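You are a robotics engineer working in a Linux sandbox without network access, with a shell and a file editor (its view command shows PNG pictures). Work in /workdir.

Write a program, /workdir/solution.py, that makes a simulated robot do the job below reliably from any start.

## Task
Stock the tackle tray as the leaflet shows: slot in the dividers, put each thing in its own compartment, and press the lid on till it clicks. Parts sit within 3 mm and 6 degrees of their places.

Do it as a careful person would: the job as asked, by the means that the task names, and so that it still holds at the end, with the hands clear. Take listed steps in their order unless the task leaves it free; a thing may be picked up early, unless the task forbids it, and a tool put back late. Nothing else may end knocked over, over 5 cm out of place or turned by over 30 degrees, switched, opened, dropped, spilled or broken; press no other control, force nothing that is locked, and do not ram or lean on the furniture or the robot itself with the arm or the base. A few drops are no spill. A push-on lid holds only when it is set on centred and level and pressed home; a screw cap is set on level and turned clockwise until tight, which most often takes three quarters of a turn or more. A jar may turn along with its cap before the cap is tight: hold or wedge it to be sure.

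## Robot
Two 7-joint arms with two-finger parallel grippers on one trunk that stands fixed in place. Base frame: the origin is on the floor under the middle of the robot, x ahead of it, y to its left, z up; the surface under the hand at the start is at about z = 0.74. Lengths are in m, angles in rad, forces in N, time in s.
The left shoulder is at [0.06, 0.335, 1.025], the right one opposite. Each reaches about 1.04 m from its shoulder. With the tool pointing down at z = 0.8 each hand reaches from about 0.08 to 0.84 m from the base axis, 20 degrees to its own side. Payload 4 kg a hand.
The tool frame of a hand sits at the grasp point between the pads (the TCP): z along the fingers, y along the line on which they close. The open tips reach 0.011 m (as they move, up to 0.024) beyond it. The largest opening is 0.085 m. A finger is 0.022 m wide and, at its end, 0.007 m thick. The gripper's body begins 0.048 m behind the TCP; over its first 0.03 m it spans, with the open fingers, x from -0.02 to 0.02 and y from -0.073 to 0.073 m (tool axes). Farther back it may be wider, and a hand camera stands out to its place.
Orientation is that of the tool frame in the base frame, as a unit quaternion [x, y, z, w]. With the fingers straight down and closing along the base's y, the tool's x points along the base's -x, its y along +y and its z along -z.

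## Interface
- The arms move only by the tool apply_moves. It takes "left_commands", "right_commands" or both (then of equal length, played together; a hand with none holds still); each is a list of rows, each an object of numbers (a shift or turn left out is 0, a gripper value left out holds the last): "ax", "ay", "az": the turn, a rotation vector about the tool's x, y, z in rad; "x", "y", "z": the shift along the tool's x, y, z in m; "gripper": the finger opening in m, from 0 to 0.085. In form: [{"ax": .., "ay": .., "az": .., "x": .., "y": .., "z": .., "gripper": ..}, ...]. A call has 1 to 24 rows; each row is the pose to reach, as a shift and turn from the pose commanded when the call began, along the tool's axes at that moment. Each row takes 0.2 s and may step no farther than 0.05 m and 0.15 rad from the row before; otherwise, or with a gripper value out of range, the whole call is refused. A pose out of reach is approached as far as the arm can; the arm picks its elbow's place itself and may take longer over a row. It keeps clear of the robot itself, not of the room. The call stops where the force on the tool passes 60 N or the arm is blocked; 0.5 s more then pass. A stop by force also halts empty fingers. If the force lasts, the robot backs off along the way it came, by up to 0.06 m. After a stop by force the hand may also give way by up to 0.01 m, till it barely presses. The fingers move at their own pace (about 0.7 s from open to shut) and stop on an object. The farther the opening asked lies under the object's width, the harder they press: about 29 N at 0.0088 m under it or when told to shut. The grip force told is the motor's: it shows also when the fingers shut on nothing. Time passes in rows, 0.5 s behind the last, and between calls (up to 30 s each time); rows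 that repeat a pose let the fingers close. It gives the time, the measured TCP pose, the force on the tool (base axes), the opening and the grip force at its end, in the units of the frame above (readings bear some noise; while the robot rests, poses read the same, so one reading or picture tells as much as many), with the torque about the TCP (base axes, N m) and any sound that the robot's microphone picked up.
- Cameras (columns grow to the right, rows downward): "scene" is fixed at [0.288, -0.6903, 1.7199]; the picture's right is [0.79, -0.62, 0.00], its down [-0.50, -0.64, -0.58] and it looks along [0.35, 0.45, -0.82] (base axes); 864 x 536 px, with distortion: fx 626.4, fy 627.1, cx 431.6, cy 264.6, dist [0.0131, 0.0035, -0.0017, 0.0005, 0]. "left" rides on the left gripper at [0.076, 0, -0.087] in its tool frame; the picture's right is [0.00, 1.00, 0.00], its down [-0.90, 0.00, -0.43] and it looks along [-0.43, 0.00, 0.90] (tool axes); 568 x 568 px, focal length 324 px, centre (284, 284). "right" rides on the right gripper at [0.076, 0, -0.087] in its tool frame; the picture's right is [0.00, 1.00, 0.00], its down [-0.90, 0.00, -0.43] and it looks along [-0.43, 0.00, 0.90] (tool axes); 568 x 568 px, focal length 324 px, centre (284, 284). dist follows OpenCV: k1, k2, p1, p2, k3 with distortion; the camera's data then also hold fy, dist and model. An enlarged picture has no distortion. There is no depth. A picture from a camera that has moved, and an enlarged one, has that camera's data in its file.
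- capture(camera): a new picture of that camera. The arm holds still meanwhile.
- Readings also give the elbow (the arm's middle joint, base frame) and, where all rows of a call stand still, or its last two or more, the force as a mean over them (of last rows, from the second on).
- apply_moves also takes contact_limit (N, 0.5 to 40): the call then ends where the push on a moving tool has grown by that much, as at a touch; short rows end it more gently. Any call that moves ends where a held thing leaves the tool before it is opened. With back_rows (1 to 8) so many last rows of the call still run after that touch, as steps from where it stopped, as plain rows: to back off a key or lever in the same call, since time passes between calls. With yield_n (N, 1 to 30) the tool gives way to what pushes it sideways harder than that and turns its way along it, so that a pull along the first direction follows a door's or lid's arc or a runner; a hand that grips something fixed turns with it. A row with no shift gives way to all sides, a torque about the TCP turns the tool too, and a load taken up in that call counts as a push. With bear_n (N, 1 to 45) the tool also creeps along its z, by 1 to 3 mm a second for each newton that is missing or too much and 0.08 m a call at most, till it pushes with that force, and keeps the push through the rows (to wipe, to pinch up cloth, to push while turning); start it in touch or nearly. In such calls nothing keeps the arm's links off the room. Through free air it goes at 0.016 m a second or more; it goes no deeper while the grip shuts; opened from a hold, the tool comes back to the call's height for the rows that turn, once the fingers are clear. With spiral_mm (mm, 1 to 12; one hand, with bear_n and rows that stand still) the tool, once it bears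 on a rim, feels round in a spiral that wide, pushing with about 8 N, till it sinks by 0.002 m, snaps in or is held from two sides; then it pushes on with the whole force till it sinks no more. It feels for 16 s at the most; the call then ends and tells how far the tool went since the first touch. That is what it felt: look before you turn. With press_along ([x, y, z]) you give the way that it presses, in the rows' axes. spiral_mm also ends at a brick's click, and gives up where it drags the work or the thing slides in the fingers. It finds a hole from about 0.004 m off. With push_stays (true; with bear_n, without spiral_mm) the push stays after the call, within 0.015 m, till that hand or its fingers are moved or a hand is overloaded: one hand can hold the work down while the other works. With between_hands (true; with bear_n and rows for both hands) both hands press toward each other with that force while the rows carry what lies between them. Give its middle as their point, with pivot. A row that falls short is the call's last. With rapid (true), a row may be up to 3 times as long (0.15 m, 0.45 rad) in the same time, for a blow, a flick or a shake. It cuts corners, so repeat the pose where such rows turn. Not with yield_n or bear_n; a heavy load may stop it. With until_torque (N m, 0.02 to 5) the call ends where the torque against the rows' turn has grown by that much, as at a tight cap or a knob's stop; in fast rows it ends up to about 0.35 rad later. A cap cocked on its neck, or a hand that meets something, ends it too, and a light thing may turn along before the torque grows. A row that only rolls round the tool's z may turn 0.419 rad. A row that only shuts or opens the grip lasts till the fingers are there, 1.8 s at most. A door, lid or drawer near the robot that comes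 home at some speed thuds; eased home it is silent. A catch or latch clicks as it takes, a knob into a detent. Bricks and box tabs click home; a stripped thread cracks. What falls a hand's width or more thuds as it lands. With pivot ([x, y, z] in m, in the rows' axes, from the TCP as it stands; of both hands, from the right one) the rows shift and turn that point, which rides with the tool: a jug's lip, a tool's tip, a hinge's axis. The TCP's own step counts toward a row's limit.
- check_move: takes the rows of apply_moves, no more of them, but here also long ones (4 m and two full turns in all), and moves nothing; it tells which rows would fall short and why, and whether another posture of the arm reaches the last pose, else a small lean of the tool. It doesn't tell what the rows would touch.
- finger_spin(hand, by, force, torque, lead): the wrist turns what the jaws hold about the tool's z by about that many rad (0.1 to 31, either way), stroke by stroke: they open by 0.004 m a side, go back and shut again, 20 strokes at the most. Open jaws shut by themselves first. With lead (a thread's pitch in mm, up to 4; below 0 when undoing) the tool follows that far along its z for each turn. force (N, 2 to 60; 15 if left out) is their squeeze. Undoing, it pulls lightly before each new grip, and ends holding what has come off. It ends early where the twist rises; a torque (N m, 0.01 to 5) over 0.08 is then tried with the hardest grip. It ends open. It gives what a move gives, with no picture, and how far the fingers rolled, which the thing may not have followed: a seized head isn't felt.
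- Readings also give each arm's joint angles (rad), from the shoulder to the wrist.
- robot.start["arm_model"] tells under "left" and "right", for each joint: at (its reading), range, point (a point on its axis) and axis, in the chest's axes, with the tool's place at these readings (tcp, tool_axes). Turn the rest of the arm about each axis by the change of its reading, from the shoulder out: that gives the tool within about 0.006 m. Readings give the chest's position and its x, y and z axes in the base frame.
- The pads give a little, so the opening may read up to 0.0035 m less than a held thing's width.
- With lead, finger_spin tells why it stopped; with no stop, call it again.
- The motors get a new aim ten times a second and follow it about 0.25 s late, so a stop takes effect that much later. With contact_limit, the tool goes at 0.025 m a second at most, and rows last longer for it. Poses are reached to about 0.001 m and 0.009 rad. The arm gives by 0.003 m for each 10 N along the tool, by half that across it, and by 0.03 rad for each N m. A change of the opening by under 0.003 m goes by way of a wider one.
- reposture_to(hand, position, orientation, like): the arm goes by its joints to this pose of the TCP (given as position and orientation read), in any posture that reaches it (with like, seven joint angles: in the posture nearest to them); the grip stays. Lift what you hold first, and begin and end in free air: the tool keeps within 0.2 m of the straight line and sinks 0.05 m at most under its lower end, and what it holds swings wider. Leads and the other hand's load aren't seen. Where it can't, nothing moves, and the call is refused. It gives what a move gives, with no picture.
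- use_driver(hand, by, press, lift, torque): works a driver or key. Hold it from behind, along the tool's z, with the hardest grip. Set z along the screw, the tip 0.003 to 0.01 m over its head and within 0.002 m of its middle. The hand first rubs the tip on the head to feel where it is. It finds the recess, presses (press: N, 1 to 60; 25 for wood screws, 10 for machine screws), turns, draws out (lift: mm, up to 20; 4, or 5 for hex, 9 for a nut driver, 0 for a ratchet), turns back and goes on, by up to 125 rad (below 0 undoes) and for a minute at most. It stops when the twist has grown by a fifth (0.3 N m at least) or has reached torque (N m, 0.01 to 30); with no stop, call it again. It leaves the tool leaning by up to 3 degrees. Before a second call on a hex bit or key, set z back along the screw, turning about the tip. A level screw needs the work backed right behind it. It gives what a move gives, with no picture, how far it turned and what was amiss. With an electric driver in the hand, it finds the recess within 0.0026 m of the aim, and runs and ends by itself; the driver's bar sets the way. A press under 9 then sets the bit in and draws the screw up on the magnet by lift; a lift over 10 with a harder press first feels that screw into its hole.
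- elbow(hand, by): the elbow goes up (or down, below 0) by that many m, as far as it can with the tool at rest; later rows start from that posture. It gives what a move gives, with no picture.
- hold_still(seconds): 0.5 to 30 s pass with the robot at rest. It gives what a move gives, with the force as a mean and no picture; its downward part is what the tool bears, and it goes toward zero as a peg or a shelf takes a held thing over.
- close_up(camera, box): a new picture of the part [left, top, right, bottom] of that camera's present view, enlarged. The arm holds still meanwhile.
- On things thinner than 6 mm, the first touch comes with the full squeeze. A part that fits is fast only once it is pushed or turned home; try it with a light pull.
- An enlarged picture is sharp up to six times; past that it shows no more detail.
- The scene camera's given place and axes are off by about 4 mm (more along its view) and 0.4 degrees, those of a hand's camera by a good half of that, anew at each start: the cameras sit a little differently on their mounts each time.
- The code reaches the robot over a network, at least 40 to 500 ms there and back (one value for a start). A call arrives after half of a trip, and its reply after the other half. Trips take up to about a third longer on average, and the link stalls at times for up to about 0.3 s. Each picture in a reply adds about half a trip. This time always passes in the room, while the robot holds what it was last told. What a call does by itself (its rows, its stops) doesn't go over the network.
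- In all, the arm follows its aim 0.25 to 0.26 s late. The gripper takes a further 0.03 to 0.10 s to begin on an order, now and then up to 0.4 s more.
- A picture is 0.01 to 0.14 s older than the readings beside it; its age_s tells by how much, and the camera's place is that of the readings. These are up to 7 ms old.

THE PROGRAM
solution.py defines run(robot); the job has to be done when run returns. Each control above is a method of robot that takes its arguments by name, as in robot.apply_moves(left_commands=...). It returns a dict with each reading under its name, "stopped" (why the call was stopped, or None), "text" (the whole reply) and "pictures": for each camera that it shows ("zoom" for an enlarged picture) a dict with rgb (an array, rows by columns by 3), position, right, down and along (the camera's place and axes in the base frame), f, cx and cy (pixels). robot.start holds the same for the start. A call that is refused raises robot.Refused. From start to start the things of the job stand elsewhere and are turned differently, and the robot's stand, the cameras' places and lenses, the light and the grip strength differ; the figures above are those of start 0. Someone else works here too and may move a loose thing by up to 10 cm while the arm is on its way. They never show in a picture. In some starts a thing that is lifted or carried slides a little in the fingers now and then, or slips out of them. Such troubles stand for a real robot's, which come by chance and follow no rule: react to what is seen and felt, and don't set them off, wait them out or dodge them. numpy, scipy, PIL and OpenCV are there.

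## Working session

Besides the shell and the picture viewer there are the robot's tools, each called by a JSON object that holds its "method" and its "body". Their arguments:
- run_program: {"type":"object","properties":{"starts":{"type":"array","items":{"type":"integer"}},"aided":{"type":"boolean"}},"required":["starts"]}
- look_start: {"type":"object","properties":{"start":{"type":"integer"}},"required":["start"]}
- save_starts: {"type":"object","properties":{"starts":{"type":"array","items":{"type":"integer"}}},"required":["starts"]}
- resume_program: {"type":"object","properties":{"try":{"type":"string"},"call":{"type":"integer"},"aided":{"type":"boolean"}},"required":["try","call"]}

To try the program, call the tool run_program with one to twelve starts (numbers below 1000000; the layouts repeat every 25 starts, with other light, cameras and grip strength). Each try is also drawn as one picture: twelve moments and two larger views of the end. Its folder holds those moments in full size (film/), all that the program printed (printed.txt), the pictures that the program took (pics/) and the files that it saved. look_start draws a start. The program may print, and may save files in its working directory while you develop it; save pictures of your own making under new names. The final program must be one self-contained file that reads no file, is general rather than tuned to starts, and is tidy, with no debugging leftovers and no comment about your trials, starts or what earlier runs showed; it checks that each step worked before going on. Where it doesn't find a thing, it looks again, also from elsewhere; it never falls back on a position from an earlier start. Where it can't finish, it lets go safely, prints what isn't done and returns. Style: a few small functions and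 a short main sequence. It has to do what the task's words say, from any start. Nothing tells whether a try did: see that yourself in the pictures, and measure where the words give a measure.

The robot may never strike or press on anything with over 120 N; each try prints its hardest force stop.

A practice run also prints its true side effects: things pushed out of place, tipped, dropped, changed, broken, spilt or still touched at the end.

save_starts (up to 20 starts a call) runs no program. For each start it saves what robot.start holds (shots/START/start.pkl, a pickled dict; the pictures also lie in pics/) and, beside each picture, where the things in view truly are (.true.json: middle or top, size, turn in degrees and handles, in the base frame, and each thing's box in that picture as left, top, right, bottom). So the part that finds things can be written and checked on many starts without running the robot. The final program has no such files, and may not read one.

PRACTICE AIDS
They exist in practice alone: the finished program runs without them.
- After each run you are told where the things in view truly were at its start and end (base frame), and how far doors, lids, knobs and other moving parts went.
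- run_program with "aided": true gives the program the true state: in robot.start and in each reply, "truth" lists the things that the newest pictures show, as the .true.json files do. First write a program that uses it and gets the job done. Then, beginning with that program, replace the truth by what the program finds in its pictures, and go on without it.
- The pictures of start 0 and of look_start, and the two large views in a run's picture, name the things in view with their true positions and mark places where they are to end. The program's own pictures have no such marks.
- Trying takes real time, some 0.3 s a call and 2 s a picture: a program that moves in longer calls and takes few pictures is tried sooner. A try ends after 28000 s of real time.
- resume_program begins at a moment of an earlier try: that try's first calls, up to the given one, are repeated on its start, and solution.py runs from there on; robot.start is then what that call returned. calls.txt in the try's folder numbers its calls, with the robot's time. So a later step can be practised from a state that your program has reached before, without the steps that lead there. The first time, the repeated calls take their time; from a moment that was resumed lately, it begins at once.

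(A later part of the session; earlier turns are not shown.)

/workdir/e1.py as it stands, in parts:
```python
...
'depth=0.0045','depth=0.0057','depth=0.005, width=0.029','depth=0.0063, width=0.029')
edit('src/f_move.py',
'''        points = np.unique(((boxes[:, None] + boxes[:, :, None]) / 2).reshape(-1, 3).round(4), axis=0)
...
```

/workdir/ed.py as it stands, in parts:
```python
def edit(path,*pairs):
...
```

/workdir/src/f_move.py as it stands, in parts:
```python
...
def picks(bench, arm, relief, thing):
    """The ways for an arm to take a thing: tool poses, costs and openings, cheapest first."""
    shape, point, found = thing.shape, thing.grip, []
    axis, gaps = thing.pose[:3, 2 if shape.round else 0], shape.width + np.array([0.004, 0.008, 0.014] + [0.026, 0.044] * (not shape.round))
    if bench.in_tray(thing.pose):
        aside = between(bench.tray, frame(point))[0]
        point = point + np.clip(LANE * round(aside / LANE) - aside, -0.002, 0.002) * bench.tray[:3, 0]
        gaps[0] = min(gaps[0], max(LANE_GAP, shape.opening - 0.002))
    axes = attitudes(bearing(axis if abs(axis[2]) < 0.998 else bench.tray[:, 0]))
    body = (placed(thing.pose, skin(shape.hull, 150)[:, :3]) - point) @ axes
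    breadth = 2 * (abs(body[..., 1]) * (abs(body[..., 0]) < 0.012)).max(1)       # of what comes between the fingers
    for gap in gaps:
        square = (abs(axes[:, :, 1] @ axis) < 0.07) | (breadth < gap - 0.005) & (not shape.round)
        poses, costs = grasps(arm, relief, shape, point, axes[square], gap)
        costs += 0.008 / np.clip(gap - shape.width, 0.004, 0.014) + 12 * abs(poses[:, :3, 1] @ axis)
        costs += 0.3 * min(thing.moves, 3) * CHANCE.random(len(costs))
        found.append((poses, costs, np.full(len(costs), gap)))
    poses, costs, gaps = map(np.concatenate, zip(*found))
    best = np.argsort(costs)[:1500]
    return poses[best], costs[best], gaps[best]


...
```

```bash
cd /workdir && cat src/g_lid.py src/h_main.py src/dbg.py src/x_full.py src/x_prof.py; cat lg.sh ed.py vw.py t22.py t23.py t11.py off.py; ls runs | tail -30; nproc; df -h . | tail -1
```

```text
# ---------------------------------------------------------------- the lid
# Its frame lies in the middle of the underside of its skirt, with y along the handle.

LID_HALF, LID_TOP, HANDLE_TOP = np.array([0.0944, 0.1394]), 0.0098, 0.028
LID_CORNERS = np.c_[LID_HALF * [(1, 1), (-1, 1), (-1, -1), (1, -1)], [LID_TOP] * 4]
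LID_FRAME = along_lines([(0.98 * a + 0.02 * b, 0.02 * a + 0.98 * b) for a, b in zip(LID_CORNERS, np.roll(LID_CORNERS, 1, 0))], 0.004)
LID = box((*-LID_HALF - 0.0013, 0), (*LID_HALF + 0.0013, LID_TOP))
LID_PLACE = frame(-0.007 * Z)
HANDLE = along_lines([[(x, -0.03, HANDLE_TOP), (x, 0.03, HANDLE_TOP)] for x in (-0.003, 0, 0.003)], 0.004)


def navy(rgb):
    """How much bluer than the mat and the wood each pixel is."""
    red, green, blue = np.moveaxis(rgb, -1, 0)
    return np.maximum(100 * (blue - np.maximum(red, 0.5 * (red + green))) / (cv2.blur(green, (15, 15)) + 15), 0)


def match_lid(view, pose, reach):
    return match_strips(view, navy(view.rgb), pose, LID_FRAME, 0.0026, reach, 1.0)


def match_lid_outline(view, pose, reach):
    return match_outline(view, navy(view.rgb), pose, LID, reach, 1.0)


def fit_lid(views, pose):
    leeway = [0.007] * 3 + [0.05] * 3
    pose, count = fit_pose(match_lid, views, pose, leeway, (0.01, 0.005, 0.002))
    print('  lid',[v.n for v in views],show(pose),count)
    if count < 50:
        raise Trouble("the lid is not where it was")
    return fit_pose(match_lid_outline, views, pose, leeway, (0.003, 0.001))[0]


def spot_lid(view, z):
    grid = Grid(view.pose[:3, 3], 0.4, 0.002)
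    points = grid.points(z + LID_TOP)
    response = np.minimum(sample(navy(view.rgb), view.project(points)) / 20, 1) * view.shows(points)
    response = cv2.morphologyEx(response, cv2.MORPH_TOPHAT, np.ones((13, 13)))
    return find_pattern(grid, response, z, np.r_[LID_FRAME[0], HANDLE[0]], np.radians(np.arange(-90, 90, 1.5)))


def find_lid(bench):
    arm = bench.right
    for x, y in ((-0.1, -0.36), (-0.05, -0.1), (-0.1, -0.55), (0.05, -0.4)):
        arm.face(placed(bench.tray, (x, y, 0)), 0.34, slant=-0.2)
        view = arm.snap()
        pose, score = max((spot_lid(view, z) for z in np.linspace(MAT, RIM, 3)), key=lambda found: found[1])
        print('  spot lid',show(pose),score)
        if score > 0.25:
            views = []
            for twist in (1.2, -1.2):
                arm.face(pose[:3, 3], 0.28, twist, -0.35)
                views.append(arm.snap())
            return fit_lid(views, pose)
    raise Trouble("the lid was not found")


def take_lid(bench):
    """Pinch the lid's handle; gives the tool's pose in the lid's frame."""
    arm, hold = bench.right, pinch(0.0135 * Z, attitude(-np.pi / 2), 0.014)
    pose = find_lid(bench)
    grasp = min((nudged(pose @ hold, [0, 0, 0, 0, 0, half]) for half in (0, np.pi)), key=lambda grasp: abs(arm.roll(grasp)))
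    arm.travel(shifted(grasp, 0.025 * Z), gap=0.04)
    arm.home_in(shifted(grasp, 0.025 * Z))
    view = arm.snap()
    print('  handle',np.median(sample(navy(view.rgb), view.project(placed(pose, HANDLE[0])))))
    if np.median(sample(navy(view.rgb), view.project(placed(pose, HANDLE[0])))) < 12:
        raise Trouble("the lid has moved")
    arm.take(grasp, 0.014)
    return hold


def set_lid_on(bench, hold):
    """Lower the lid, centred and level, until its skirt is round the rim."""
    arm = bench.right
    arm.travel(bench.tray @ frame(0.03 * Z) @ hold)
    for aside in 0.0012 * np.array([0 * X, 0 * X, Y, -Y, X, -X]):
        arm.move(bench.tray @ frame(0.012 * Z) @ hold, pace=0.005)
        expected = arm.pose @ np.linalg.inv(hold)
        hold = np.linalg.inv(fit_lid(bench.two_views(arm, expected[:3, 3], 0.3), expected)) @ arm.pose
        print('  in hand',between(expected,arm.pose @ np.linalg.inv(hold))*1e3)
        above = bench.tray @ frame(aside + 0.005 * Z) @ hold
        arm.home_in(above, 0.0004)
        arm.feel(above, shifted(above, -0.02 * Z), limit=5, pace=0.001)
        print('  set',(arm.pose - bench.tray @ hold)[:3, 3]*1e3,extra(arm))
        if (arm.pose - bench.tray @ hold)[2, 3] < -0.0045:
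            return
    raise Trouble("the lid does not go over the rim")


def close_lid(bench):
    arm = bench.right
    print('lid')
    bench.watch(arm.other)
    set_lid_on(bench, take_lid(bench))
    for force in (22, 30, 38):
        arm.feel(shifted(arm.aim, -0.02 * Z), limit=force, pace=0.001)
        print('  press',force,arm.pose[:3,3]*1e3,extra(arm))
        if clicked := any(sound in arm.reply["text"] for sound in ("snap", "click")):
            break
    arm.release(0.04)
    pose = fit_lid(bench.two_views(arm, bench.tray[:3, 3], 0.3), bench.tray @ LID_PLACE)
    print('  end',between(bench.tray @ LID_PLACE,pose)*1e3)
    if not clicked or (apart(pose, bench.tray @ LID_PLACE) > TOLERANCE).any():
        raise Trouble("the lid has not clicked home")


# ---------------------------------------------------------------- the job

def do_job(bench):
    """Work through the leaflet's steps; gives what is left undone."""
    if not bench.attempt(bench.calibrate):
        return "the dividers, the tackle and the lid"
    for count, (lane, slot) in enumerate(SLOTS):
        if not bench.attempt(slot_divider, bench, lane, slot):
            return f"{len(SLOTS) - count} of the dividers, the tackle and the lid"
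    tackle = Tackle(bench)
    stock(tackle)
    if missing := [thing.name for thing in tackle.things if not thing.done]:
        return f"the {', the '.join(missing)} and the lid"
    return None if bench.attempt(close_lid, bench) else "the lid"


def run(robot):
    bench = Bench(robot)
    undone = do_job(bench)
    bench.attempt(bench.withdraw)
    print(f"Not done: {undone}." if undone else "The tray is stocked and its lid has clicked on.")
# ---- debug
import pickle, time
LOG=[]
def keep(tag,v,**k):
    d=dict(v.__dict__);d['rgb']=d['grey']=None;d['free']=cv2.imencode('.png',v.free)[1];d['raw']=cv2.imencode('.png',v.raw)[1];LOG.append((tag,d,k))
_vi=View.__init__
def _init(self,picture,arm):
    _vi(self,picture,arm);self.raw=picture['rgb'];self.tool=arm.pose;self.gap=arm.gap;self.other=(arm.other.pose,arm.other.gap);self.cast=arm.cast.copy();self.side=arm.side;self.n=len(LOG);self.t=arm.reply['t'];keep('v',self)
View.__init__=_init
np.set_printoptions(suppress=True,linewidth=200,precision=2)
def show(p): return f"{np.round(p[:3,3]*1e3,1)} {np.round(np.degrees(turn_of(p)),2)}"
def extra(arm): return [l[:150] for l in arm.reply['text'].split('\n') if not l.startswith(('left_','right_','t:','chest')) and 'joints allow' not in l and 'as was asked' not in l]
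import builtins
_out=open('out.txt','w')
COUNT=[0]
class Abort(Exception): pass
def print(*a):
    builtins.print(*a,file=_out,flush=True)
    if str(a[0]).startswith(('Trouble','  leaflet')):
        COUNT[0]+=1
        if COUNT[0]>LIMITS[0]: raise Abort()
LIMITS=[12,3000,4200]
T0=time.time();SPENT={}
def clock(): return f"wall {time.time()-T0:.0f} cpu {time.process_time():.0f} "+' '.join(f'{k[:5]} {n}/{s:.0f}' for k,(n,s) in SPENT.items())
class Timed:
    def __init__(s,robot): s.robot=robot;s.start=robot.start;s.Refused=robot.Refused
    def __getattr__(s,k):
        def f(**kw):
            t=time.time();r=getattr(s.robot,k)(**kw);n,x=SPENT.get(k,(0,0));SPENT[k]=(n+1,x+time.time()-t)
            if 'heard' in r['text']: print('  HEARD',[l for l in r['text'].split('\n') if 'heard' in l],r.get('t'))
            if r.get('t',0)>LIMITS[1] or time.time()-T0>LIMITS[2]: raise Abort()
            return r
        return f
NOTES=[]
def note(tag,name,views,pose): NOTES.append((tag,name,[v.n for v in views],pose))
def tilt(p): return np.degrees(np.arccos(np.clip(p[2,2],-1,1)))
def att(p): return f"{np.round(p[:3,3]*1e3)} {np.round(Rotation.from_matrix(p[:3,:3]@attitude(0)).as_euler('ZXY',degrees=True))}"
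_run=run
def run(robot):
  try: _run(Timed(robot))
  except Abort: print('ABORT')
  except Exception:
    import traceback;print(traceback.format_exc())
  finally: print('END',clock());pickle.dump((LOG,NOTES),open('log.pkl','wb'))
def J(arm): return np.array(arm.reply[arm.side+'_joint angles'])
def _run(robot):
    b=Bench(robot);r=b.right;b.left.park();r.park();j0=J(r);p0=r.aim;print(J(b.left),j0)
    t=find_tray(r);t=calibrate(r,circle_tray(r,t),t,LEVEL)
    P=lambda d,th=0,g=.034:t@pinch(np.array([0,.0225,-d]),attitude(-np.pi/2+np.radians(th)),g)
    r.travel(P(-.01),gap=.02)
    for d,g,th in ((6,.047,0),(9,.047,0),(12,.046,0),(14,.046,0),(16,.046,0),(17.5,.046,0),(19,.044,0),(20.5,.04,0),(25,.031,15),(25,.031,28),(31,.031,0),(32.5,.031,0),(34,.029,20),(14,.042,20)):
        r.move(P(d/1e3,th),pace=.003,rest=2);r.grip(g);print(d,th,round((RIM-r.pose[2,3]+tip_length(r.gap))*1e3,1),g,r.gap,r.force,att(r.pose));r.grip(.02)
    r.move(P(-.03))
    # bobber button
    c=np.array([.783,.049,.7645]);b.tray=t;r.face(c,.19,1.9,-.35);v=[r.snap(c,.11)];r.face(c,.19,-1.9,-.35);v+=[r.snap(c,.11)]
    p,a=search_lying(v,BOBBER,'red',c,(MAT,MAT));print(show(p))
    A=lambda *a:Rotation.from_euler('ZXY',a,degrees=True).as_matrix()@attitude(0)
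    for p in (frame([.424,.119,.86],A(-178,0,46)),frame([.514,.023,.86],A(45,0,-57))):
        r.travel(p);print(J(r))
    for tw in (1.9,-1.9):
      try:
        r.face(np.array([.523,.029,.762]),.19,tw,-.35);print('ok',J(r))
      except Trouble as e:
        try: r.park()
        except Trouble: print('short')
        print(J(r),att(r.pose));g=p0
        r.read(robot.reposture_to(hand='right',position=g[:3,3].tolist(),orientation=Rotation.from_matrix(g[:3,:3]).as_quat().tolist(),like=[0.3,0.5,0,1.6,0,1.1,0]));r.aim=r.pose;print(J(r),r.reply['t'])
    r.park();l=b.left
    for dz in (0.002,0.001,0,-.001):
        g=pinch(np.array([.78,.209,.779+dz]),attitude(0,[0,-.12,0]),.007)
        l.travel(shifted(g,.02*Z),gap=.02);l.home_in(shifted(g,.02*Z));print(l.feel(g,limit=2,pace=.002));l.grip(0);print(dz,l.gap,(l.pose-g)[:3,3]*1e3,l.force);l.grip(.02)
def run(robot):
  try: _run(Timed(robot))
  except Exception:
    import traceback;print(traceback.format_exc())
#!/bin/bash
# lg.sh run  -> compact log
cat runs/$1/out.txt | grep -v "sighted\|  plan" | sed 's/ wall .*//; s/  */ /g; s/\[ /[/g; s/ \]/]/g; s/\. / /g; s/\.\]/]/g' | cut -c1-170
def edit(path,*pairs):
    s=open(path).read()
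    for a,b in zip(pairs[::2],pairs[1::2]):
        if isinstance(a,tuple):
            assert s.count(a[0])==1,(path,a[0],s.count(a[0]))
            i=s.index(a[0]);j=s.index(a[1],i+1) if a[1] else len(s);s=s[:i]+b+s[j:]
        else:
            assert s.count(a)==1,(path,a,s.count(a));s=s.replace(a,b)
    open(path,'w').write(s)
# usage: vw.py size cols run k k k [run k k]   (k with 'f' suffix = full frame)
from off import *
n,cols=int(sys.argv[1]),int(sys.argv[2]);ims=[];lab=[]
for a in sys.argv[3:]:
    if '_' in a: V=Lazy(a);continue
    k=int(a.rstrip('f'));N=V.note(k);lab.append(a)
    ims.append(draw(V[k],TH[N[1]].shape,N[3],n,zoom='f' not in a) if N else small(gam(V[k]),n))
mont(ims,cols,'view/a.jpg',lab)
from t11 import *
import off,io,contextlib
def tackle_of(run):
    b,views,V=bench_of(run);T=Tackle(b)
    with contextlib.redirect_stdout(io.StringIO()): T.map_ground(views)
    for th in T.things: th.pose=next((n[3] for n in V.N if n[0]=='inspect' and n[1]==th.name),None)
    T.clutter[morph(T.heights(T.things), cv2.MORPH_DILATE, 25) > 0] = 0
    return b,T
def pl(T,th):
    with contextlib.redirect_stdout(io.StringIO()): m=plan(T,th)
    return ' '.join(f"{m.arm.side} {m.cost:.1f} {m.gap:.3f} {att(m.pick)} {att(m.put)} {m.arm.stretch(m.pick):.3f} {m.arm.stretch(m.put):.3f}".replace('.]',']').replace('. ',' ').split()) if m else None
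if __name__=='__main__':
    b,T=tackle_of('019_start51');th=T.things[4];p=th.pose.copy()
    print('mat',[f(T.grid.points(0)[abs(T.ground-MAT)<1e-4],0)-b.t0[:3,3] for f in (np.min,np.max)])
    for dx in (0,-.005,-.01,-.02):
        th.pose=shifted(p,dx*X);print(dx,pl(T,th))
    th.pose=p
    for k in (0,1):
      for ty in (-.13,-.18,-.28):
        th=T.things[k];b.tray=frame((.74,ty,RIM))
        for o in T.things: o.pose=b.tray@o.place
        th.pose=frame((.6,.12,MAT+.0082),turn(-1.57*Z));print(k,ty,pl(T,th))
from t22 import *
for run in ('019_start51','019_start29','019_start52'):
    b,T=tackle_of(run)
    for th in T.things[::-1]:
        t0=time.time();s=pl(T,th)
        if th.shape is MINNOW or not s or float(s.split()[1])>3: print(th.name,s,round(time.time()-t0,1))
        th.pose=b.tray@th.place
b,T=tackle_of('019_start51')
for k,tx,ty in ((0,.74,-.13),(0,.74,-.18),(0,.74,-.23),(0,.69,-.08),(1,.74,-.18)):
    th=T.things[k];b.tray=frame((tx,ty,RIM))
    for o in T.things: o.pose=b.tray@o.place
    th.pose=frame((.58,.03+max(0,ty+.13),MAT+.0082),turn(1.57*Z));print(k,ty,pl(T,th))
from off import *
import re
class R: pass
def bench_of(run):
    s=int(run.split('start')[1]);robot=R();robot.start=pickle.load(open(f'shots/{s%25}/start.pkl','rb'));b=Bench(robot)
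    txt=open(f'runs/{run}/out.txt').read();head=txt[:txt.index('  leaflet')]
    P=lambda a,c:frame(np.array(a.split(),float)/1e3,turn(np.radians(np.array(c.split(),float))))
    b.tray=P(*re.findall(r'tray \[(.*?)\] \[(.*?)\]',head)[-1]);b.t0=P(*re.findall(r'calibrated.*?\[(.*?)\] \[(.*?)\]',head)[0])
    b.rack=[P(*m) for m in re.findall(r'took \[(.*?)\] \[(.*?)\]',head)]
    V=Lazy(run);return b,[V[k] for k in eval(re.search(r'leaflet .*?(\[.*\])',txt)[1])],V
if __name__=='__main__':
  ims=[]
  for run in sorted(glob.glob('runs/016*')):
    b,views,V=bench_of(run[5:]);T=Tackle(b);T.map_ground(views)
    im=u8(np.dstack([T.wood*200,T.mat*200,T.clutter*255]));dots(im,T.grid.cells(placed(b.t0,[(.17,.2,0),(.17,0,0),(.26,.2,0)]))[:,::-1],(255,255,255),6);cont(im,T.ground>.78,(255,255,0));ims.append(small(im[400:,380:860][::-1,::-1],300))
  mont(ims,4,'view/a.jpg')
import glob,sys,os
def load_src(*names):
    return ''.join(open(f'/workdir/src/{n}.py').read() for n in names)
exec(''.join(open(f).read() for f in sorted(glob.glob('/workdir/src/[a-h]_*.py'))))
import pickle,time
from mont import mont
np.set_printoptions(suppress=True,linewidth=200,precision=2)
def show(p): return f"{np.round(p[:3,3]*1e3,1)} {np.round(np.degrees(turn_of(p)),1)}"
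def load(run):
    LOG,M=pickle.load(open(f'{run}/log.pkl','rb'));V=[]
    for tag,d,k in LOG:
        v=View.__new__(View);v.__dict__.update(d);v.raw=cv2.imdecode(d['raw'],1);v.rgb=v.raw.astype(np.float32)/d['cast'];V.append(v)
        if 'free' not in d:
            v.free=np.ones(v.rgb.shape[:2],np.uint8);v.free[max(0,int(v.centre[1]+.6*v.focal)):]=0;v.hide(placed(v.tool,hand_boxes(v.gap)[:6]));v.free=cv2.erode(v.free,np.ones((int(v.focal/80)+3,)*2),borderValue=0)
        else: v.free=cv2.imdecode(d['free'],0)
    return V,M
def u8(a): return np.ascontiguousarray(np.clip(a,0,255).astype(np.uint8))
def gam(v): return u8(255*(np.clip(v.rgb,0,255)/255)**.7)
def dots(im,px,c=(0,255,255),r=1):
    for p in px: cv2.circle(im,tuple(np.round(np.clip(p,-99,9999)*16).astype(int).tolist()),int(r*16),c,-1,cv2.LINE_AA,4)
def cont(im,m,c=(0,255,255)): cv2.drawContours(im,cv2.findContours((m>0).astype(np.uint8),cv2.RETR_LIST,1)[0],-1,c,1)
def small(im,n=400): return cv2.resize(im,(n,n*im.shape[0]//im.shape[1]),interpolation=cv2.INTER_AREA)
def kind(name):
    sh={'minnow':MINNOW,'crankbait':CRANKBAIT,'bobber':BOBBER,'sinker':SINKER}[name.split()[1]]
    return sh,{'round':'red','bell':'lead'}.get(name.split()[0],name.split()[0])
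def draw(v,sh,p,n=200,zoom=True):
    im=gam(v);dots(im,v.project(placed(p,outline(v,p,sh.hull,60 if v.focal>400 else 16)[0])),r=v.focal/1000)
    for paint,S,w in sh.patches:
        if w>1.5 and v.focal>400:
            vis=(S[:,3:]@p[:3,:3].T)@(v.pose[:3,3]-p[:3,3])>0;dots(im,v.project(placed(p,S[vis,:3]))[::2],(255,0,255),1)
    if zoom:
        h=int((np.ptp(sh.hull,axis=0).max()/2+.012)*v.focal/np.linalg.norm(v.pose[:3,3]-p[:3,3]))
        im=cv2.getRectSubPix(im,(2*h,2*h),tuple(np.clip(v.project(p[:3,3]),0,567).tolist()))
    return small(im,n)
def tilt(p): return np.degrees(np.arccos(np.clip(p[2,2],-1,1)))
TH={t.name:t for t in leaflet()}
def note(*a):pass
def att(p): return f"{np.round(p[:3,3]*1e3)} {np.round(Rotation.from_matrix(p[:3,:3]@attitude(0)).as_euler('ZXY',degrees=True))}"
class Lazy:
    def __init__(s,run):
        run=glob.glob(f'/workdir/runs/{run}*')[0] if '/' not in run else run
        s.LOG,s.N=pickle.load(open(f'{run}/log.pkl','rb'))
    def __getitem__(s,k):
        d=s.LOG[k][1];v=View.__new__(View);v.__dict__.update(d);v.raw=cv2.imdecode(d['raw'],1);v.rgb=v.raw.astype(np.float32)/d['cast'];v.free=cv2.imdecode(d['free'],0);v.grey=v.rgb.mean(2);return v
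    def note(s,k): return next((n for n in s.N if k in n[2]),None)
015_start35
015_start41
015_start44
015_start47
015_start48
015_start51
015_start52
015_start67
016_start28
016_start33
016_start35
016_start41
016_start44
016_start47
016_start51
016_start52
017_start44
018_start44
019_start28
019_start29
019_start31
019_start33
019_start34
019_start35
019_start37
019_start41
019_start44
019_start47
019_start51
019_start52
2
/dev/vda        252G  5.7G   76G   7% /
```

```bash
cd /workdir && python - <<'E'
from ed import edit
edit('src/f_move.py',"costs += 0.008 / np.clip(gap - shape.width, 0.004, 0.014) + 12 * abs(poses[:, :3, 1] @ axis)",
"costs += 0.008 / max(gap - shape.width, 0.004) + 35 * (gap - shape.width) + 12 * abs(poses[:, :3, 1] @ axis)")
E
time python t23.py
```

```text
swivel pot left 4.3 0.047 [735 205 786] [75 0 0] [598 43 785] [-30 0 0] 0.691 0.616 1.5
second sinker right 13.4 0.035 [481 196 766] [178 0 46] [588 33 771] [ 45 0 -57] 0.575 0.399 1.1
green crankbait left 19.2 0.070 [911 89 766] [-51 0 -46] [586 16 776] [ 75 0 -46] 0.715 0.711 1.4
red crankbait left 4.3 0.040 [667 137 778] [65 0 0] [603 32 777] [-90 0 0] 0.641 0.625 2.4
pink minnow left 7.2 0.033 [809 42 778] [-22 -3 -17] [603 27 778] [ 90 0 -17] 0.715 0.676 1.9
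blue minnow left 15.3 0.033 [849 146 776] [-70 3 -52] [596 21 778] [ 60 0 -52] 0.701 0.671 1.5
second sinker left 4.7 0.035 [740 197 766] [-75 0 0] [601 -18 775] [-30 0 0] 0.696 0.649 1.2
first sinker left 7.6 0.035 [609 188 769] [-90 0 -23] [595 -15 777] [-30 0 -23] 0.550 0.520 1.3
first bobber right 5.5 0.043 [842 -2 778] [ 30 3 -29] [594 -22 780] [ 30 0 -29] 0.705 0.471 1.1
red crankbait left 4.9 0.040 [764 124 778] [63 -6 -6] [602 -16 777] [-90 -3 -6] 0.702 0.646 2.2
pink minnow right 9.6 0.045 [770 -6 779] [-87 11 6] [604 -16 778] [90 9 6] 0.717 0.688 1.9
blue minnow left 57.5 0.063 [885 128 769] [-41 -6 -34] [606 -4 775] [-120 14 -57] 0.714 0.654 1.6
first sinker left 9.1 0.035 [904 33 767] [-30 0 -40] [564 5 776] [-30 0 -40] 0.701 0.403 0.8
second bobber right 4.0 0.043 [805 31 780] [ 30 3 -23] [ 677 -155 784] [-90 1 -23] 0.712 0.683 1.2
red crankbait left 4.2 0.040 [614 202 767] [61 0 0] [604 -18 777] [-90 0 0] 0.572 0.652 2.5
pink minnow right 9.1 0.033 [805 -26 779] [ 8 -6 -23] [604 -11 779] [-90 3 -23] 0.701 0.692 2.0
blue minnow right 19.9 0.045 [866 77 772] [ 1 17 -40] [595 -30 774] [ 60 -11 -57] 0.695 0.398 1.8
0 -0.13 right 4.1 0.033 [580 34 775] [90 0 0] [581 26 775] [90 0 0] 0.640 0.637
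0 -0.18 right 0.0 0.033 [576 34 779] [-90 14 0] [ 797 -108 783] [-90 14 0] 0.576 0.700
0 -0.23 right 0.0 0.045 [577 34 778] [-90 11 0] [ 797 -158 782] [-90 11 0] 0.589 0.701
0 -0.08 right 1.3 0.033 [577 81 779] [-90 9 11] [748 -12 783] [-90 9 11] 0.593 0.697
1 -0.18 right 0.0 0.033 [577 34 778] [-90 9 0] [ 798 -244 782] [-90 9 0] 0.601 0.701
real	1m16.949s
user	1m22.452s
sys	0m4.511s
```

```bash
cd /workdir && ls runs/019_start41 runs/019_start41/film; ./lg.sh 019_start41 | head -60; sed -n 85,110p runs/019_start41/calls.txt | cut -c1-200
```

```text
runs/019_start41:
calls.txt
film
film.png
log.pkl
out.txt
pics
printed.txt
solution.py

runs/019_start41/film:
00_0s.png
01_28s.png
02_48s.png
03_78s.png
04_107s.png
05_130s.png
06_165s.png
07_198s.png
08_250s.png
09_314s.png
10_368s.png
11_446s.png
 calibrated 690 0.1380726548176321 [690.6 -279.6 790] [0 0 0.15]
 calibrated 790 0.08838197820522836 [690.4 -280.1 790] [0 0 0.06]
divider -1 2
 took [519.2 -153.7 767] [0 0 0.16] 1.8 [-0.08 -0.45 -0.22 0 -2 6.87]
 in hand [1.04 -0.2 0.34 -2.55 -0.85 5.57] 81.0 tray [690.6 -280 790] [0 0 0.17]
 seat [-0.3 0.39 0.75] []
 released 0.012 0.012
 check 14 [0.11 0.35 0 0 0 -2]
divider -1 1
 took [519.3 -189.7 767] [0 0 0.05] 2.0 [1.14 -0.35 -0.72 0 -2 -3.09]
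 in hand [0.39 -0.16 -0.25 0.47 -1.09 5.13] 81.0 tray [690.3 -279.5 790] [0 0 0.27]
 seat [-0.4 0 0.26] []
 released 0.012 0.012
 check 20 [0.11 0.08 0 0 0 -7.79]
divider 0 1
 took [519.6 -225.7 767] [0 0 -0.11] 1.8 [-0.16 0.23 -0.82 0 2 6.07]
 in hand [1.45 -0.1 -0.11 0.63 -5.13 1.42] 79.0 tray [689.1 -279.6 790] [0 0 0.38]
 seat [-0.49 0.82 0.41] []
 released 0.012 0.0117
 check 26 [0.47 0.21 0 0 0 3.1]
divider -1 0
 took [519.5 -261.6 767] [0 0 0.06] 2.0 [0.09 -0.43 0.38 4 -6 1.07]
Trouble: what was held slipped out at [689.7 13.6 995.5] [622 -280 859.4] t 178.8
divider -1 0
 took [519.7 -297.6 767] [0 0 0.1] 1.9 [-0.71 0.01 -0.32 4 -2 -0.21]
 in hand [1.53 -0.08 0.18 1.95 -3.7 3.3] 80.0 tray [687.9 -278.2 790] [0 0 0.45]
 seat [-0.38 -0.02 0.59] []
 released 0.012 0.0123
 check 36 [0.02 0.12 0 0 0 3.42]
divider 1 0
 took [519.7 -333.5 767] [0 0 0.17] 2.1 [-0.84 0.58 -0.22 0 0 4.97]
 in hand [1.13 -0.11 0.44 0.66 -0.46 -0.21] 83.0 tray [686.6 -278.5 790] [0 0 0.41]
 seat [-0.08 -0.32 0.66] []
 released 0.012 0.012
 check 42 [0.09 -0.39 0 0 0 -1.36]
divider -1 -1
 took [519.6 -369.7 767] [0 0 0.14] 1.9 [0.21 -0.56 -0.22 -2 -2 0.44]
 in hand [0.8 -0.08 0.2 3.5 -2.58 4.64] 81.0 tray [686.6 -278.1 790] [0 0 0.42]
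 seat [-0.26 -0 0.62] []
 released 0.012 0.0118
 check 48 [0.08 0.21 0 0 0 2.21]
divider 0 -1
 took [519.5 -405.5 767] [0 0 0.22] 2.0 [-0.55 -0.04 -0.22 -4 -2.01 -2.19]
 in hand [1.62 -0.06 0.42 2.28 -2.1 1.35] 78.0 tray [685.7 -278.6 790] [0 0 0.3]
 seat [-0.42 -0.09 0.64] []
 released 0.012 0.0118
 check 54 [1 0.06 0 0 0 -4.98]
divider -1 -2
Trouble: no divider was found at [689 13.4 994.7] [506 -182.7 903.1] t 343.9
divider -1 -2
Trouble: no divider was found at [688.8 14 993.7] [505.9 -183.9 902.6] t 371.5
divider -1 -2
Trouble: no divider was found at [688.7 14.1 995.1] [506.2 -182.6 902.5] t 399.8
divider -1 -2
Trouble: no divider was found at [689.8 12.4 994.9] [506 -183.2 902.8] t 428.0
Not done: 1 of the dividers, the tackle and the lid.
END
85 163.6 s apply_moves
86 164.0 s capture
87 165.3 s apply_moves
88 167.6 s apply_moves
89 168.0 s capture
90 170.1 s apply_moves
91 170.5 s close_up
92 172.0 s apply_moves
93 173.3 s apply_moves
94 175.2 s apply_moves
95 176.7 s apply_moves
96 178.8 s apply_moves
97 183.1 s apply_moves
98 186.4 s apply_moves
99 190.1 s apply_moves
100 190.4 s capture
101 192.8 s apply_moves
102 193.1 s capture
103 197.8 s apply_moves
104 199.9 s apply_moves
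105 200.3 s capture
106 202.4 s apply_moves
107 202.8 s close_up
108 204.3 s apply_moves
109 205.6 s apply_moves
110 207.2 s apply_moves
```

```bash
cd /workdir && python vw.py 400 3 019_start41 55f 56f 57f 29f 30f 31f
```

```text
(no output)
```

View /workdir/view/a.jpg

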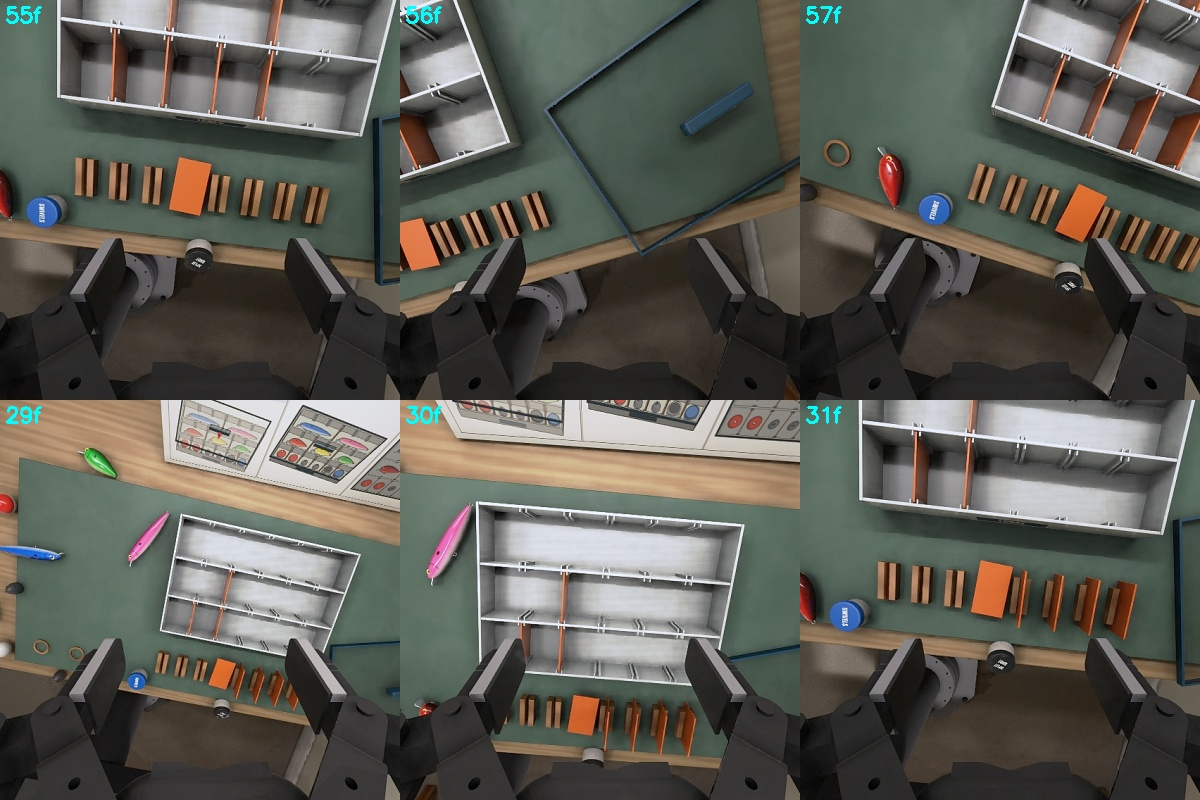

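```bash
cd /workdir && cat t14.py; python t14.py; grep -B3 -h "slipped out" runs/01[5-9]*/out.txt | sed 's/  */ /g' | cut -c1-190 | head -120
```

```text
import glob,re,numpy as np
from collections import Counter
n=Counter();sl=Counter()
for r in sorted(glob.glob('runs/01[569]*')):
    L=open(r+'/out.txt').read().split('\n');name=None;ev=[];k=0
    for i,l in enumerate(L):
        m=re.match(r'(divider|lid|\w+ [a-z ]+) ?',l)
        if m and not l.startswith(('Trouble','Not','The')): name=m[1].split()[-1]
        if l.startswith('  took') or l.startswith('  handle'): n[name]+=1;k+=1
        if 'slipped' in l and not L[i-1].startswith(('  slid','  drag')): sl[name]+=1;ev.append(f'{k}:{name}:SLIP')
        v=None
        if l.startswith('  in hand'): v=np.array(re.search(r'\[(.*?)\]',l)[1].split(),float);v[3:]*=.0573
        if re.match(r'  track \[\d+, \d+\]',l): v=np.array(re.findall(r'\[(.*?)\]',l)[1].split(),float)
        if v is not None and (np.linalg.norm(v[:3])>2.6 or np.linalg.norm(v[3:])>6): ev.append(f'{k}:{name}:{v[:3].round(0).astype(int).tolist()}/{np.linalg.norm(v[3:]):.0f}'.replace(' ',''))
    print(r[5:],k,*ev[:9])
print(n,sl)
015_start28 0
015_start29 0
015_start30 0
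015_start33 0
015_start35 0
015_start41 0
015_start44 0
015_start47 0
015_start48 0
015_start51 0
015_start52 0
015_start67 0
016_start28 21 2:divider:[3,0,1]/1 7:divider:[2,0,1]/0
016_start33 24 1:divider:[3,0,0]/0 5:divider:[2,0,2]/0 7:divider:SLIP 8:divider:SLIP 20:sinker:SLIP 22:sinker:SLIP
016_start35 25 3:divider:[2,0,1]/0 8:divider:[3,0,0]/0
016_start41 21 1:divider:[0,0,-4]/1 6:divider:[2,0,2]/0 16:sinker:[-2,-1,-2]/1 19:sinker:[2,-1,-2]/1
016_start44 15 8:divider:SLIP 10:pot:SLIP
016_start47 22 2:divider:SLIP 6:divider:[3,0,2]/0 7:divider:[4,0,0]/0 15:bobber:[-1,2,5]/1 15:bobber:[0,1,5]/1 15:bobber:[-1,2,4]/1 16:bobber:[1,-2,4]/0 16:bobber:[0,-1,4]/1 16:bobber:[1,-2,4]/1
016_start51 10 7:divider:[-2,0,2]/0
016_start52 9 1:divider:SLIP 6:divider:[-3,0,0]/0 9:crankbait:SLIP
019_start28 22 1:divider:[3,0,2]/0 4:divider:[3,0,1]/0
019_start29 32 2:divider:[3,0,0]/0
019_start31 25 6:divider:[3,0,0]/0 11:pot:SLIP
019_start33 31 4:divider:[2,0,1]/0 11:sinker:SLIP
019_start34 23 3:divider:[3,0,0]/1 6:divider:[1,0,-3]/1 7:divider:SLIP 9:divider:[3,0,0]/0
019_start35 24 6:divider:[3,0,0]/0
019_start37 12 8:divider:[3,0,1]/0 10:pot:SLIP
019_start41 8 4:divider:SLIP
019_start44 10 2:divider:[3,0,2]/0 7:divider:[1,0,2]/1 8:divider:[-3,0,1]/0 9:pot:SLIP 10:pot:SLIP
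019_start47 10 4:divider:[4,0,1]/0
019_start51 43 5:divider:SLIP 13:sinker:[1,-2,-1]/1 23:minnow:SLIP
019_start52 33 6:divider:[-3,0,0]/0
Counter({'divider': 167, 'crankbait': 60, 'minnow': 54, 'sinker': 48, 'pot': 39, 'bobber': 33, 'inf': 13, 'lid': 6}) Counter({'divider': 8, 'pot': 5, 'sinker': 3, 'crankbait': 1, 'minnow': 1})
 check 47 [ 0.02 -0.13 0. 0. 0. -0.46]
divider 0 -1
 took [ 519. -256.3 767. ] [0. 0. 0.01] 2.0 [ 0.7 -0.49 -0.22 6. 4. -3.75]
Trouble: what was held slipped out. at [679.8 163.7 993.8] [ 625.5 -202.2 860.6] t 298.1
divider 0 -1
 took [ 519.7 -255. 767. ] [0. 0. 0.21] 1.9 [-0.04 0.02 0.68 -8. 1.99 1.64]
Trouble: what was held slipped out. at [678.9 162.8 992.6] [ 635.3 -197.4 859.1] t 324.0
--
 error 4.7 0.4 [ 1. -4.62 -0.82 0.39 -0.27 -132.66]
 slide [-4.61 -1.05 0. ] [ 0.67 -0.39 0.74] [ 0.1 -0.6 2.2]
 slid [-4.13 -1.99 0.54] [ 0. -1.4 4.6]
Trouble: what was held slipped out. at [678.6 161.2 995.9] [ 623.4 -202.3 804.3] t 582.2
--
 move left 1.5 0.034 pick [708. 251. 776.] [-60. -3. 6.] put [ 615. -150. 779.] [91. -1. 9.]
 track [142] [-0.28 0.09 -0.18 -0.32 0.11 -0.04] [0.72 0.92]
 took 20.4 [-0.04 0.41 -1.93 -0.35 1.88 -4.97] [-0.1 -0.3 0.3]
Trouble: what was held slipped out. at [684.4 148.5 860.3] [ 679.9 -423.2 993.6] t 1052.2
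--
 move right 11.2 0.024 pick [583. 94. 782.] [155. -26. -40.] put [ 612. -159. 783.] [-89. -3. 12.]
 track [152] [-0.25 -0.24 -0.37 0.33 -0.02 -0. ] [0.92 0.64]
 took 16.0 [-0.13 -0.1 -5.27 -5.32 -3.85 -0.69] [ 0. -0.6 -0.9]
Trouble: what was held slipped out. at [417.6 569.2 978.1] [ 610. -124.4 861.9] t 1156.7
--
 error 4.8 0.1 [ 2.23 4.22 0.25 0.05 -0.13 72.82]
 slide [ 4.21 -2.25 -0. ] [ 0.19 -0.29 -0.23] [0.3 0.5 3.8]
 slid [ 4.09 -3.39 -0.23] [0.4 0.4 6.2]
Trouble: what was held slipped out. at [679.8 12. 995. ] [ 620.6 -391.2 805.3] t 559.4
--
 check 50 [ 0.21 -0.21 0. 0. 0. 3.03]
divider -1 -2
 took [ 523.8 -306.2 767. ] [0. 0. 0.06] 1.9 [-1. -0.26 0.48 0. -2. -0.97]
Trouble: what was held slipped out. at [680.8 112.5 995.9] [ 619. -273.9 859.5] t 270.6
--
 move right 1.6 0.047 pick [435. -21. 782.] [ 3. 0. -17.] put [ 626. -298. 792.] [-89. 0. 3.]
 track [67] [-0.41 -0.07 0.33 -0.31 -0.58 -0.27] [0.94 1.12]
 took 32.6 [ 0.42 -0.94 0.11 4.2 1.38 -7.53] [-0.1 0.6 -0.3]
Trouble: what was held slipped out. at [420.5 571.3 980.5] [ 604.9 -273.2 858.2] t 377.7
--
 check 14 [ 0.39 0.07 0. 0. 0. -0.38]
divider -1 1
 took [ 468.8 -140.1 767. ] [0. 0. 0.01] 2.1 [-0.39 0.2 0.58 2. 4. -5.8 ]
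Trouble: what was held slipped out. at [640.1 63.6 994.6] [ 572.8 -185. 856.8] t 95.1
--
 calibrated 759 0.09218772374659351 [ 740.2 -229.9 790. ] [ 0. 0. -0.09] wall 70 cpu 2 apply 12/50 captu 1/4 close 8/16
divider -1 2
 took [ 568.7 -103.8 767. ] [0. 0. 0.42] 2.1 [-0.02 0.46 -0.22 -4. -0.01 3.29]
Trouble: what was held slipped out. at [733.1 68.2 989.5] [ 669.8 -140.9 858. ] t 61.8
--
 track [73] [-0.01 0.8 -0.62 0.02 0.29 -2.46] [0.81 0.96]
Trouble: the fingers took no proper hold. at [420.5 572.9 980.2] [673.8 -20.3 787.9] t 417.7
green crankbait 4 t 418 wall 942 cpu 36 apply 182/749 captu 35/71 close 39/73
Trouble: what was held slipped out. at [420.5 572.9 980.2] [676.2 -20.5 825.8] t 418.8
--
 move right 0.6 0.047 pick [553. 67. 789.] [-1. 0. 0.] put [ 571. -344. 792.] [-91. 0. 1.]
 track [95] [ 0.58 -0.11 -0.53 -0.1 0.27 -0.4 ] [0.86 0.93]
 took 32.0 [ 0.26 0.44 0.75 -3.99 2.03 2.45] [ 0.6 0. -0.5]
Trouble: what was held slipped out. at [418.3 568.6 981.5] [ 517.8 -163.1 846.7] t 715.1
--
 move left 2.3 0.034 pick [705. 257. 777.] [107. 0. 17.] put [ 622. -154. 779.] [90. -1. 13.]
 track [84] [-0.02 -0.05 -0.11 0.46 -0.29 -0.01] [0.6 0.83]
 took 19.9 [ 0.31 0.45 0.13 -1.08 -0.39 0.89] [-0.4 0. 1. ]
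Trouble: what was held slipped out. at [632.5 137.3 845.6] [ 679.8 -432.4 996.1] t 580.3
--
 check 44 [ 0.03 -0.12 0. 0. 0. -2.94]
divider 0 -1
 took [ 520.5 -369.7 767. ] [0. 0. 0.06] 2.1 [ 0.64 0.94 1.68 0. 0. -0.93]
Trouble: what was held slipped out. at [690.5 13.6 995.6] [ 620.1 -340.8 861.2] t 284.8
--
 move right 0.6 0.047 pick [482. 32. 790.] [15. 0. 0.] put [ 572. -200. 792.] [-90. 0. 1.]
 track [72] [ 0.25 -0.2 -0.86 -0.17 -0.24 -0.08] [0.87 0.93]
 took 31.5 [-0.46 -0.4 -1.68 4.23 -1.45 5.09] [ 0.6 -1. 0.5]
Trouble: what was held slipped out. at [419.5 569.4 977.8] [498.9 -88. 843.6] t 428.4
--
 check 26 [0.47 0.21 0. 0. 0. 3.1 ]
divider -1 0
 took [ 519.5 -261.6 767. ] [0. 0. 0.06] 2.0 [ 0.09 -0.43 0.38 4. -6. 1.07]
Trouble: what was held slipped out. at [689.7 13.6 995.5] [ 622. -280. 859.4] t 178.8
--
 move right 1.9 0.047 pick [435. -21. 781.] [ 5. 0. -17.] put [ 624. -299. 792.] [-89. 0. 4.]
 track [63] [-0.09 -0.04 0.6 -0.83 0.75 -0.22] [0.96 1.1 ]
 took 32.8 [-0.35 0.08 -0.08 5.81 -4.28 4.34] [-0.1 0.1 -0.4]
Trouble: what was held slipped out. at [416.9 571.1 979.2] [ 621.2 -299.7 847.2] t 351.2
--
 move right 0.6 0.047 pick [463. 54. 789.] [1. 0. 0.] put [ 624. -254. 792.] [-89. 0. -1.]
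 track [73] [-0.25 0.12 -0.09 0.16 0.11 -0.03] [0.7 0.97]
 took 32.0 [-0.14 1.03 0.41 -2.03 5.99 1. ] [ 0.6 -0.6 0.1]
Trouble: what was held slipped out. at [416.1 571.9 978. ] [ 625.7 -253.5 844.2] t 421.2
--
 check 32 [0.04 0.28 0. 0. 0. 2.55]
divider 1 0
 took [ 569.5 -197.9 767. ] [0. 0. 0.2] 1.9 [ 1.21 0.18 -0.09 -2.06 -5.75 -2.76]
Trouble: what was held slipped out. at [732.9 117.6 988.8] [ 687.9 -190.4 860. ] t 210.2
--
 move left 6.4 0.033 pick [808. 42. 777.] [-22. 0. -23.] put [602. 25. 776.] [ 90. 3. -23.]
 track [167] [ 0.31 0.57 0.09 0.09 0.16 -0.08] [0.87 1.03]
 took 18.7 [-0.57 1.37 -0.94 1.19 2.03 1.9 ] [0.1 0.5 0.4]
Trouble: what was held slipped out. at [603.4 24.6 794.8] [ 708.9 -475.9 986.1] t 1380.4
```

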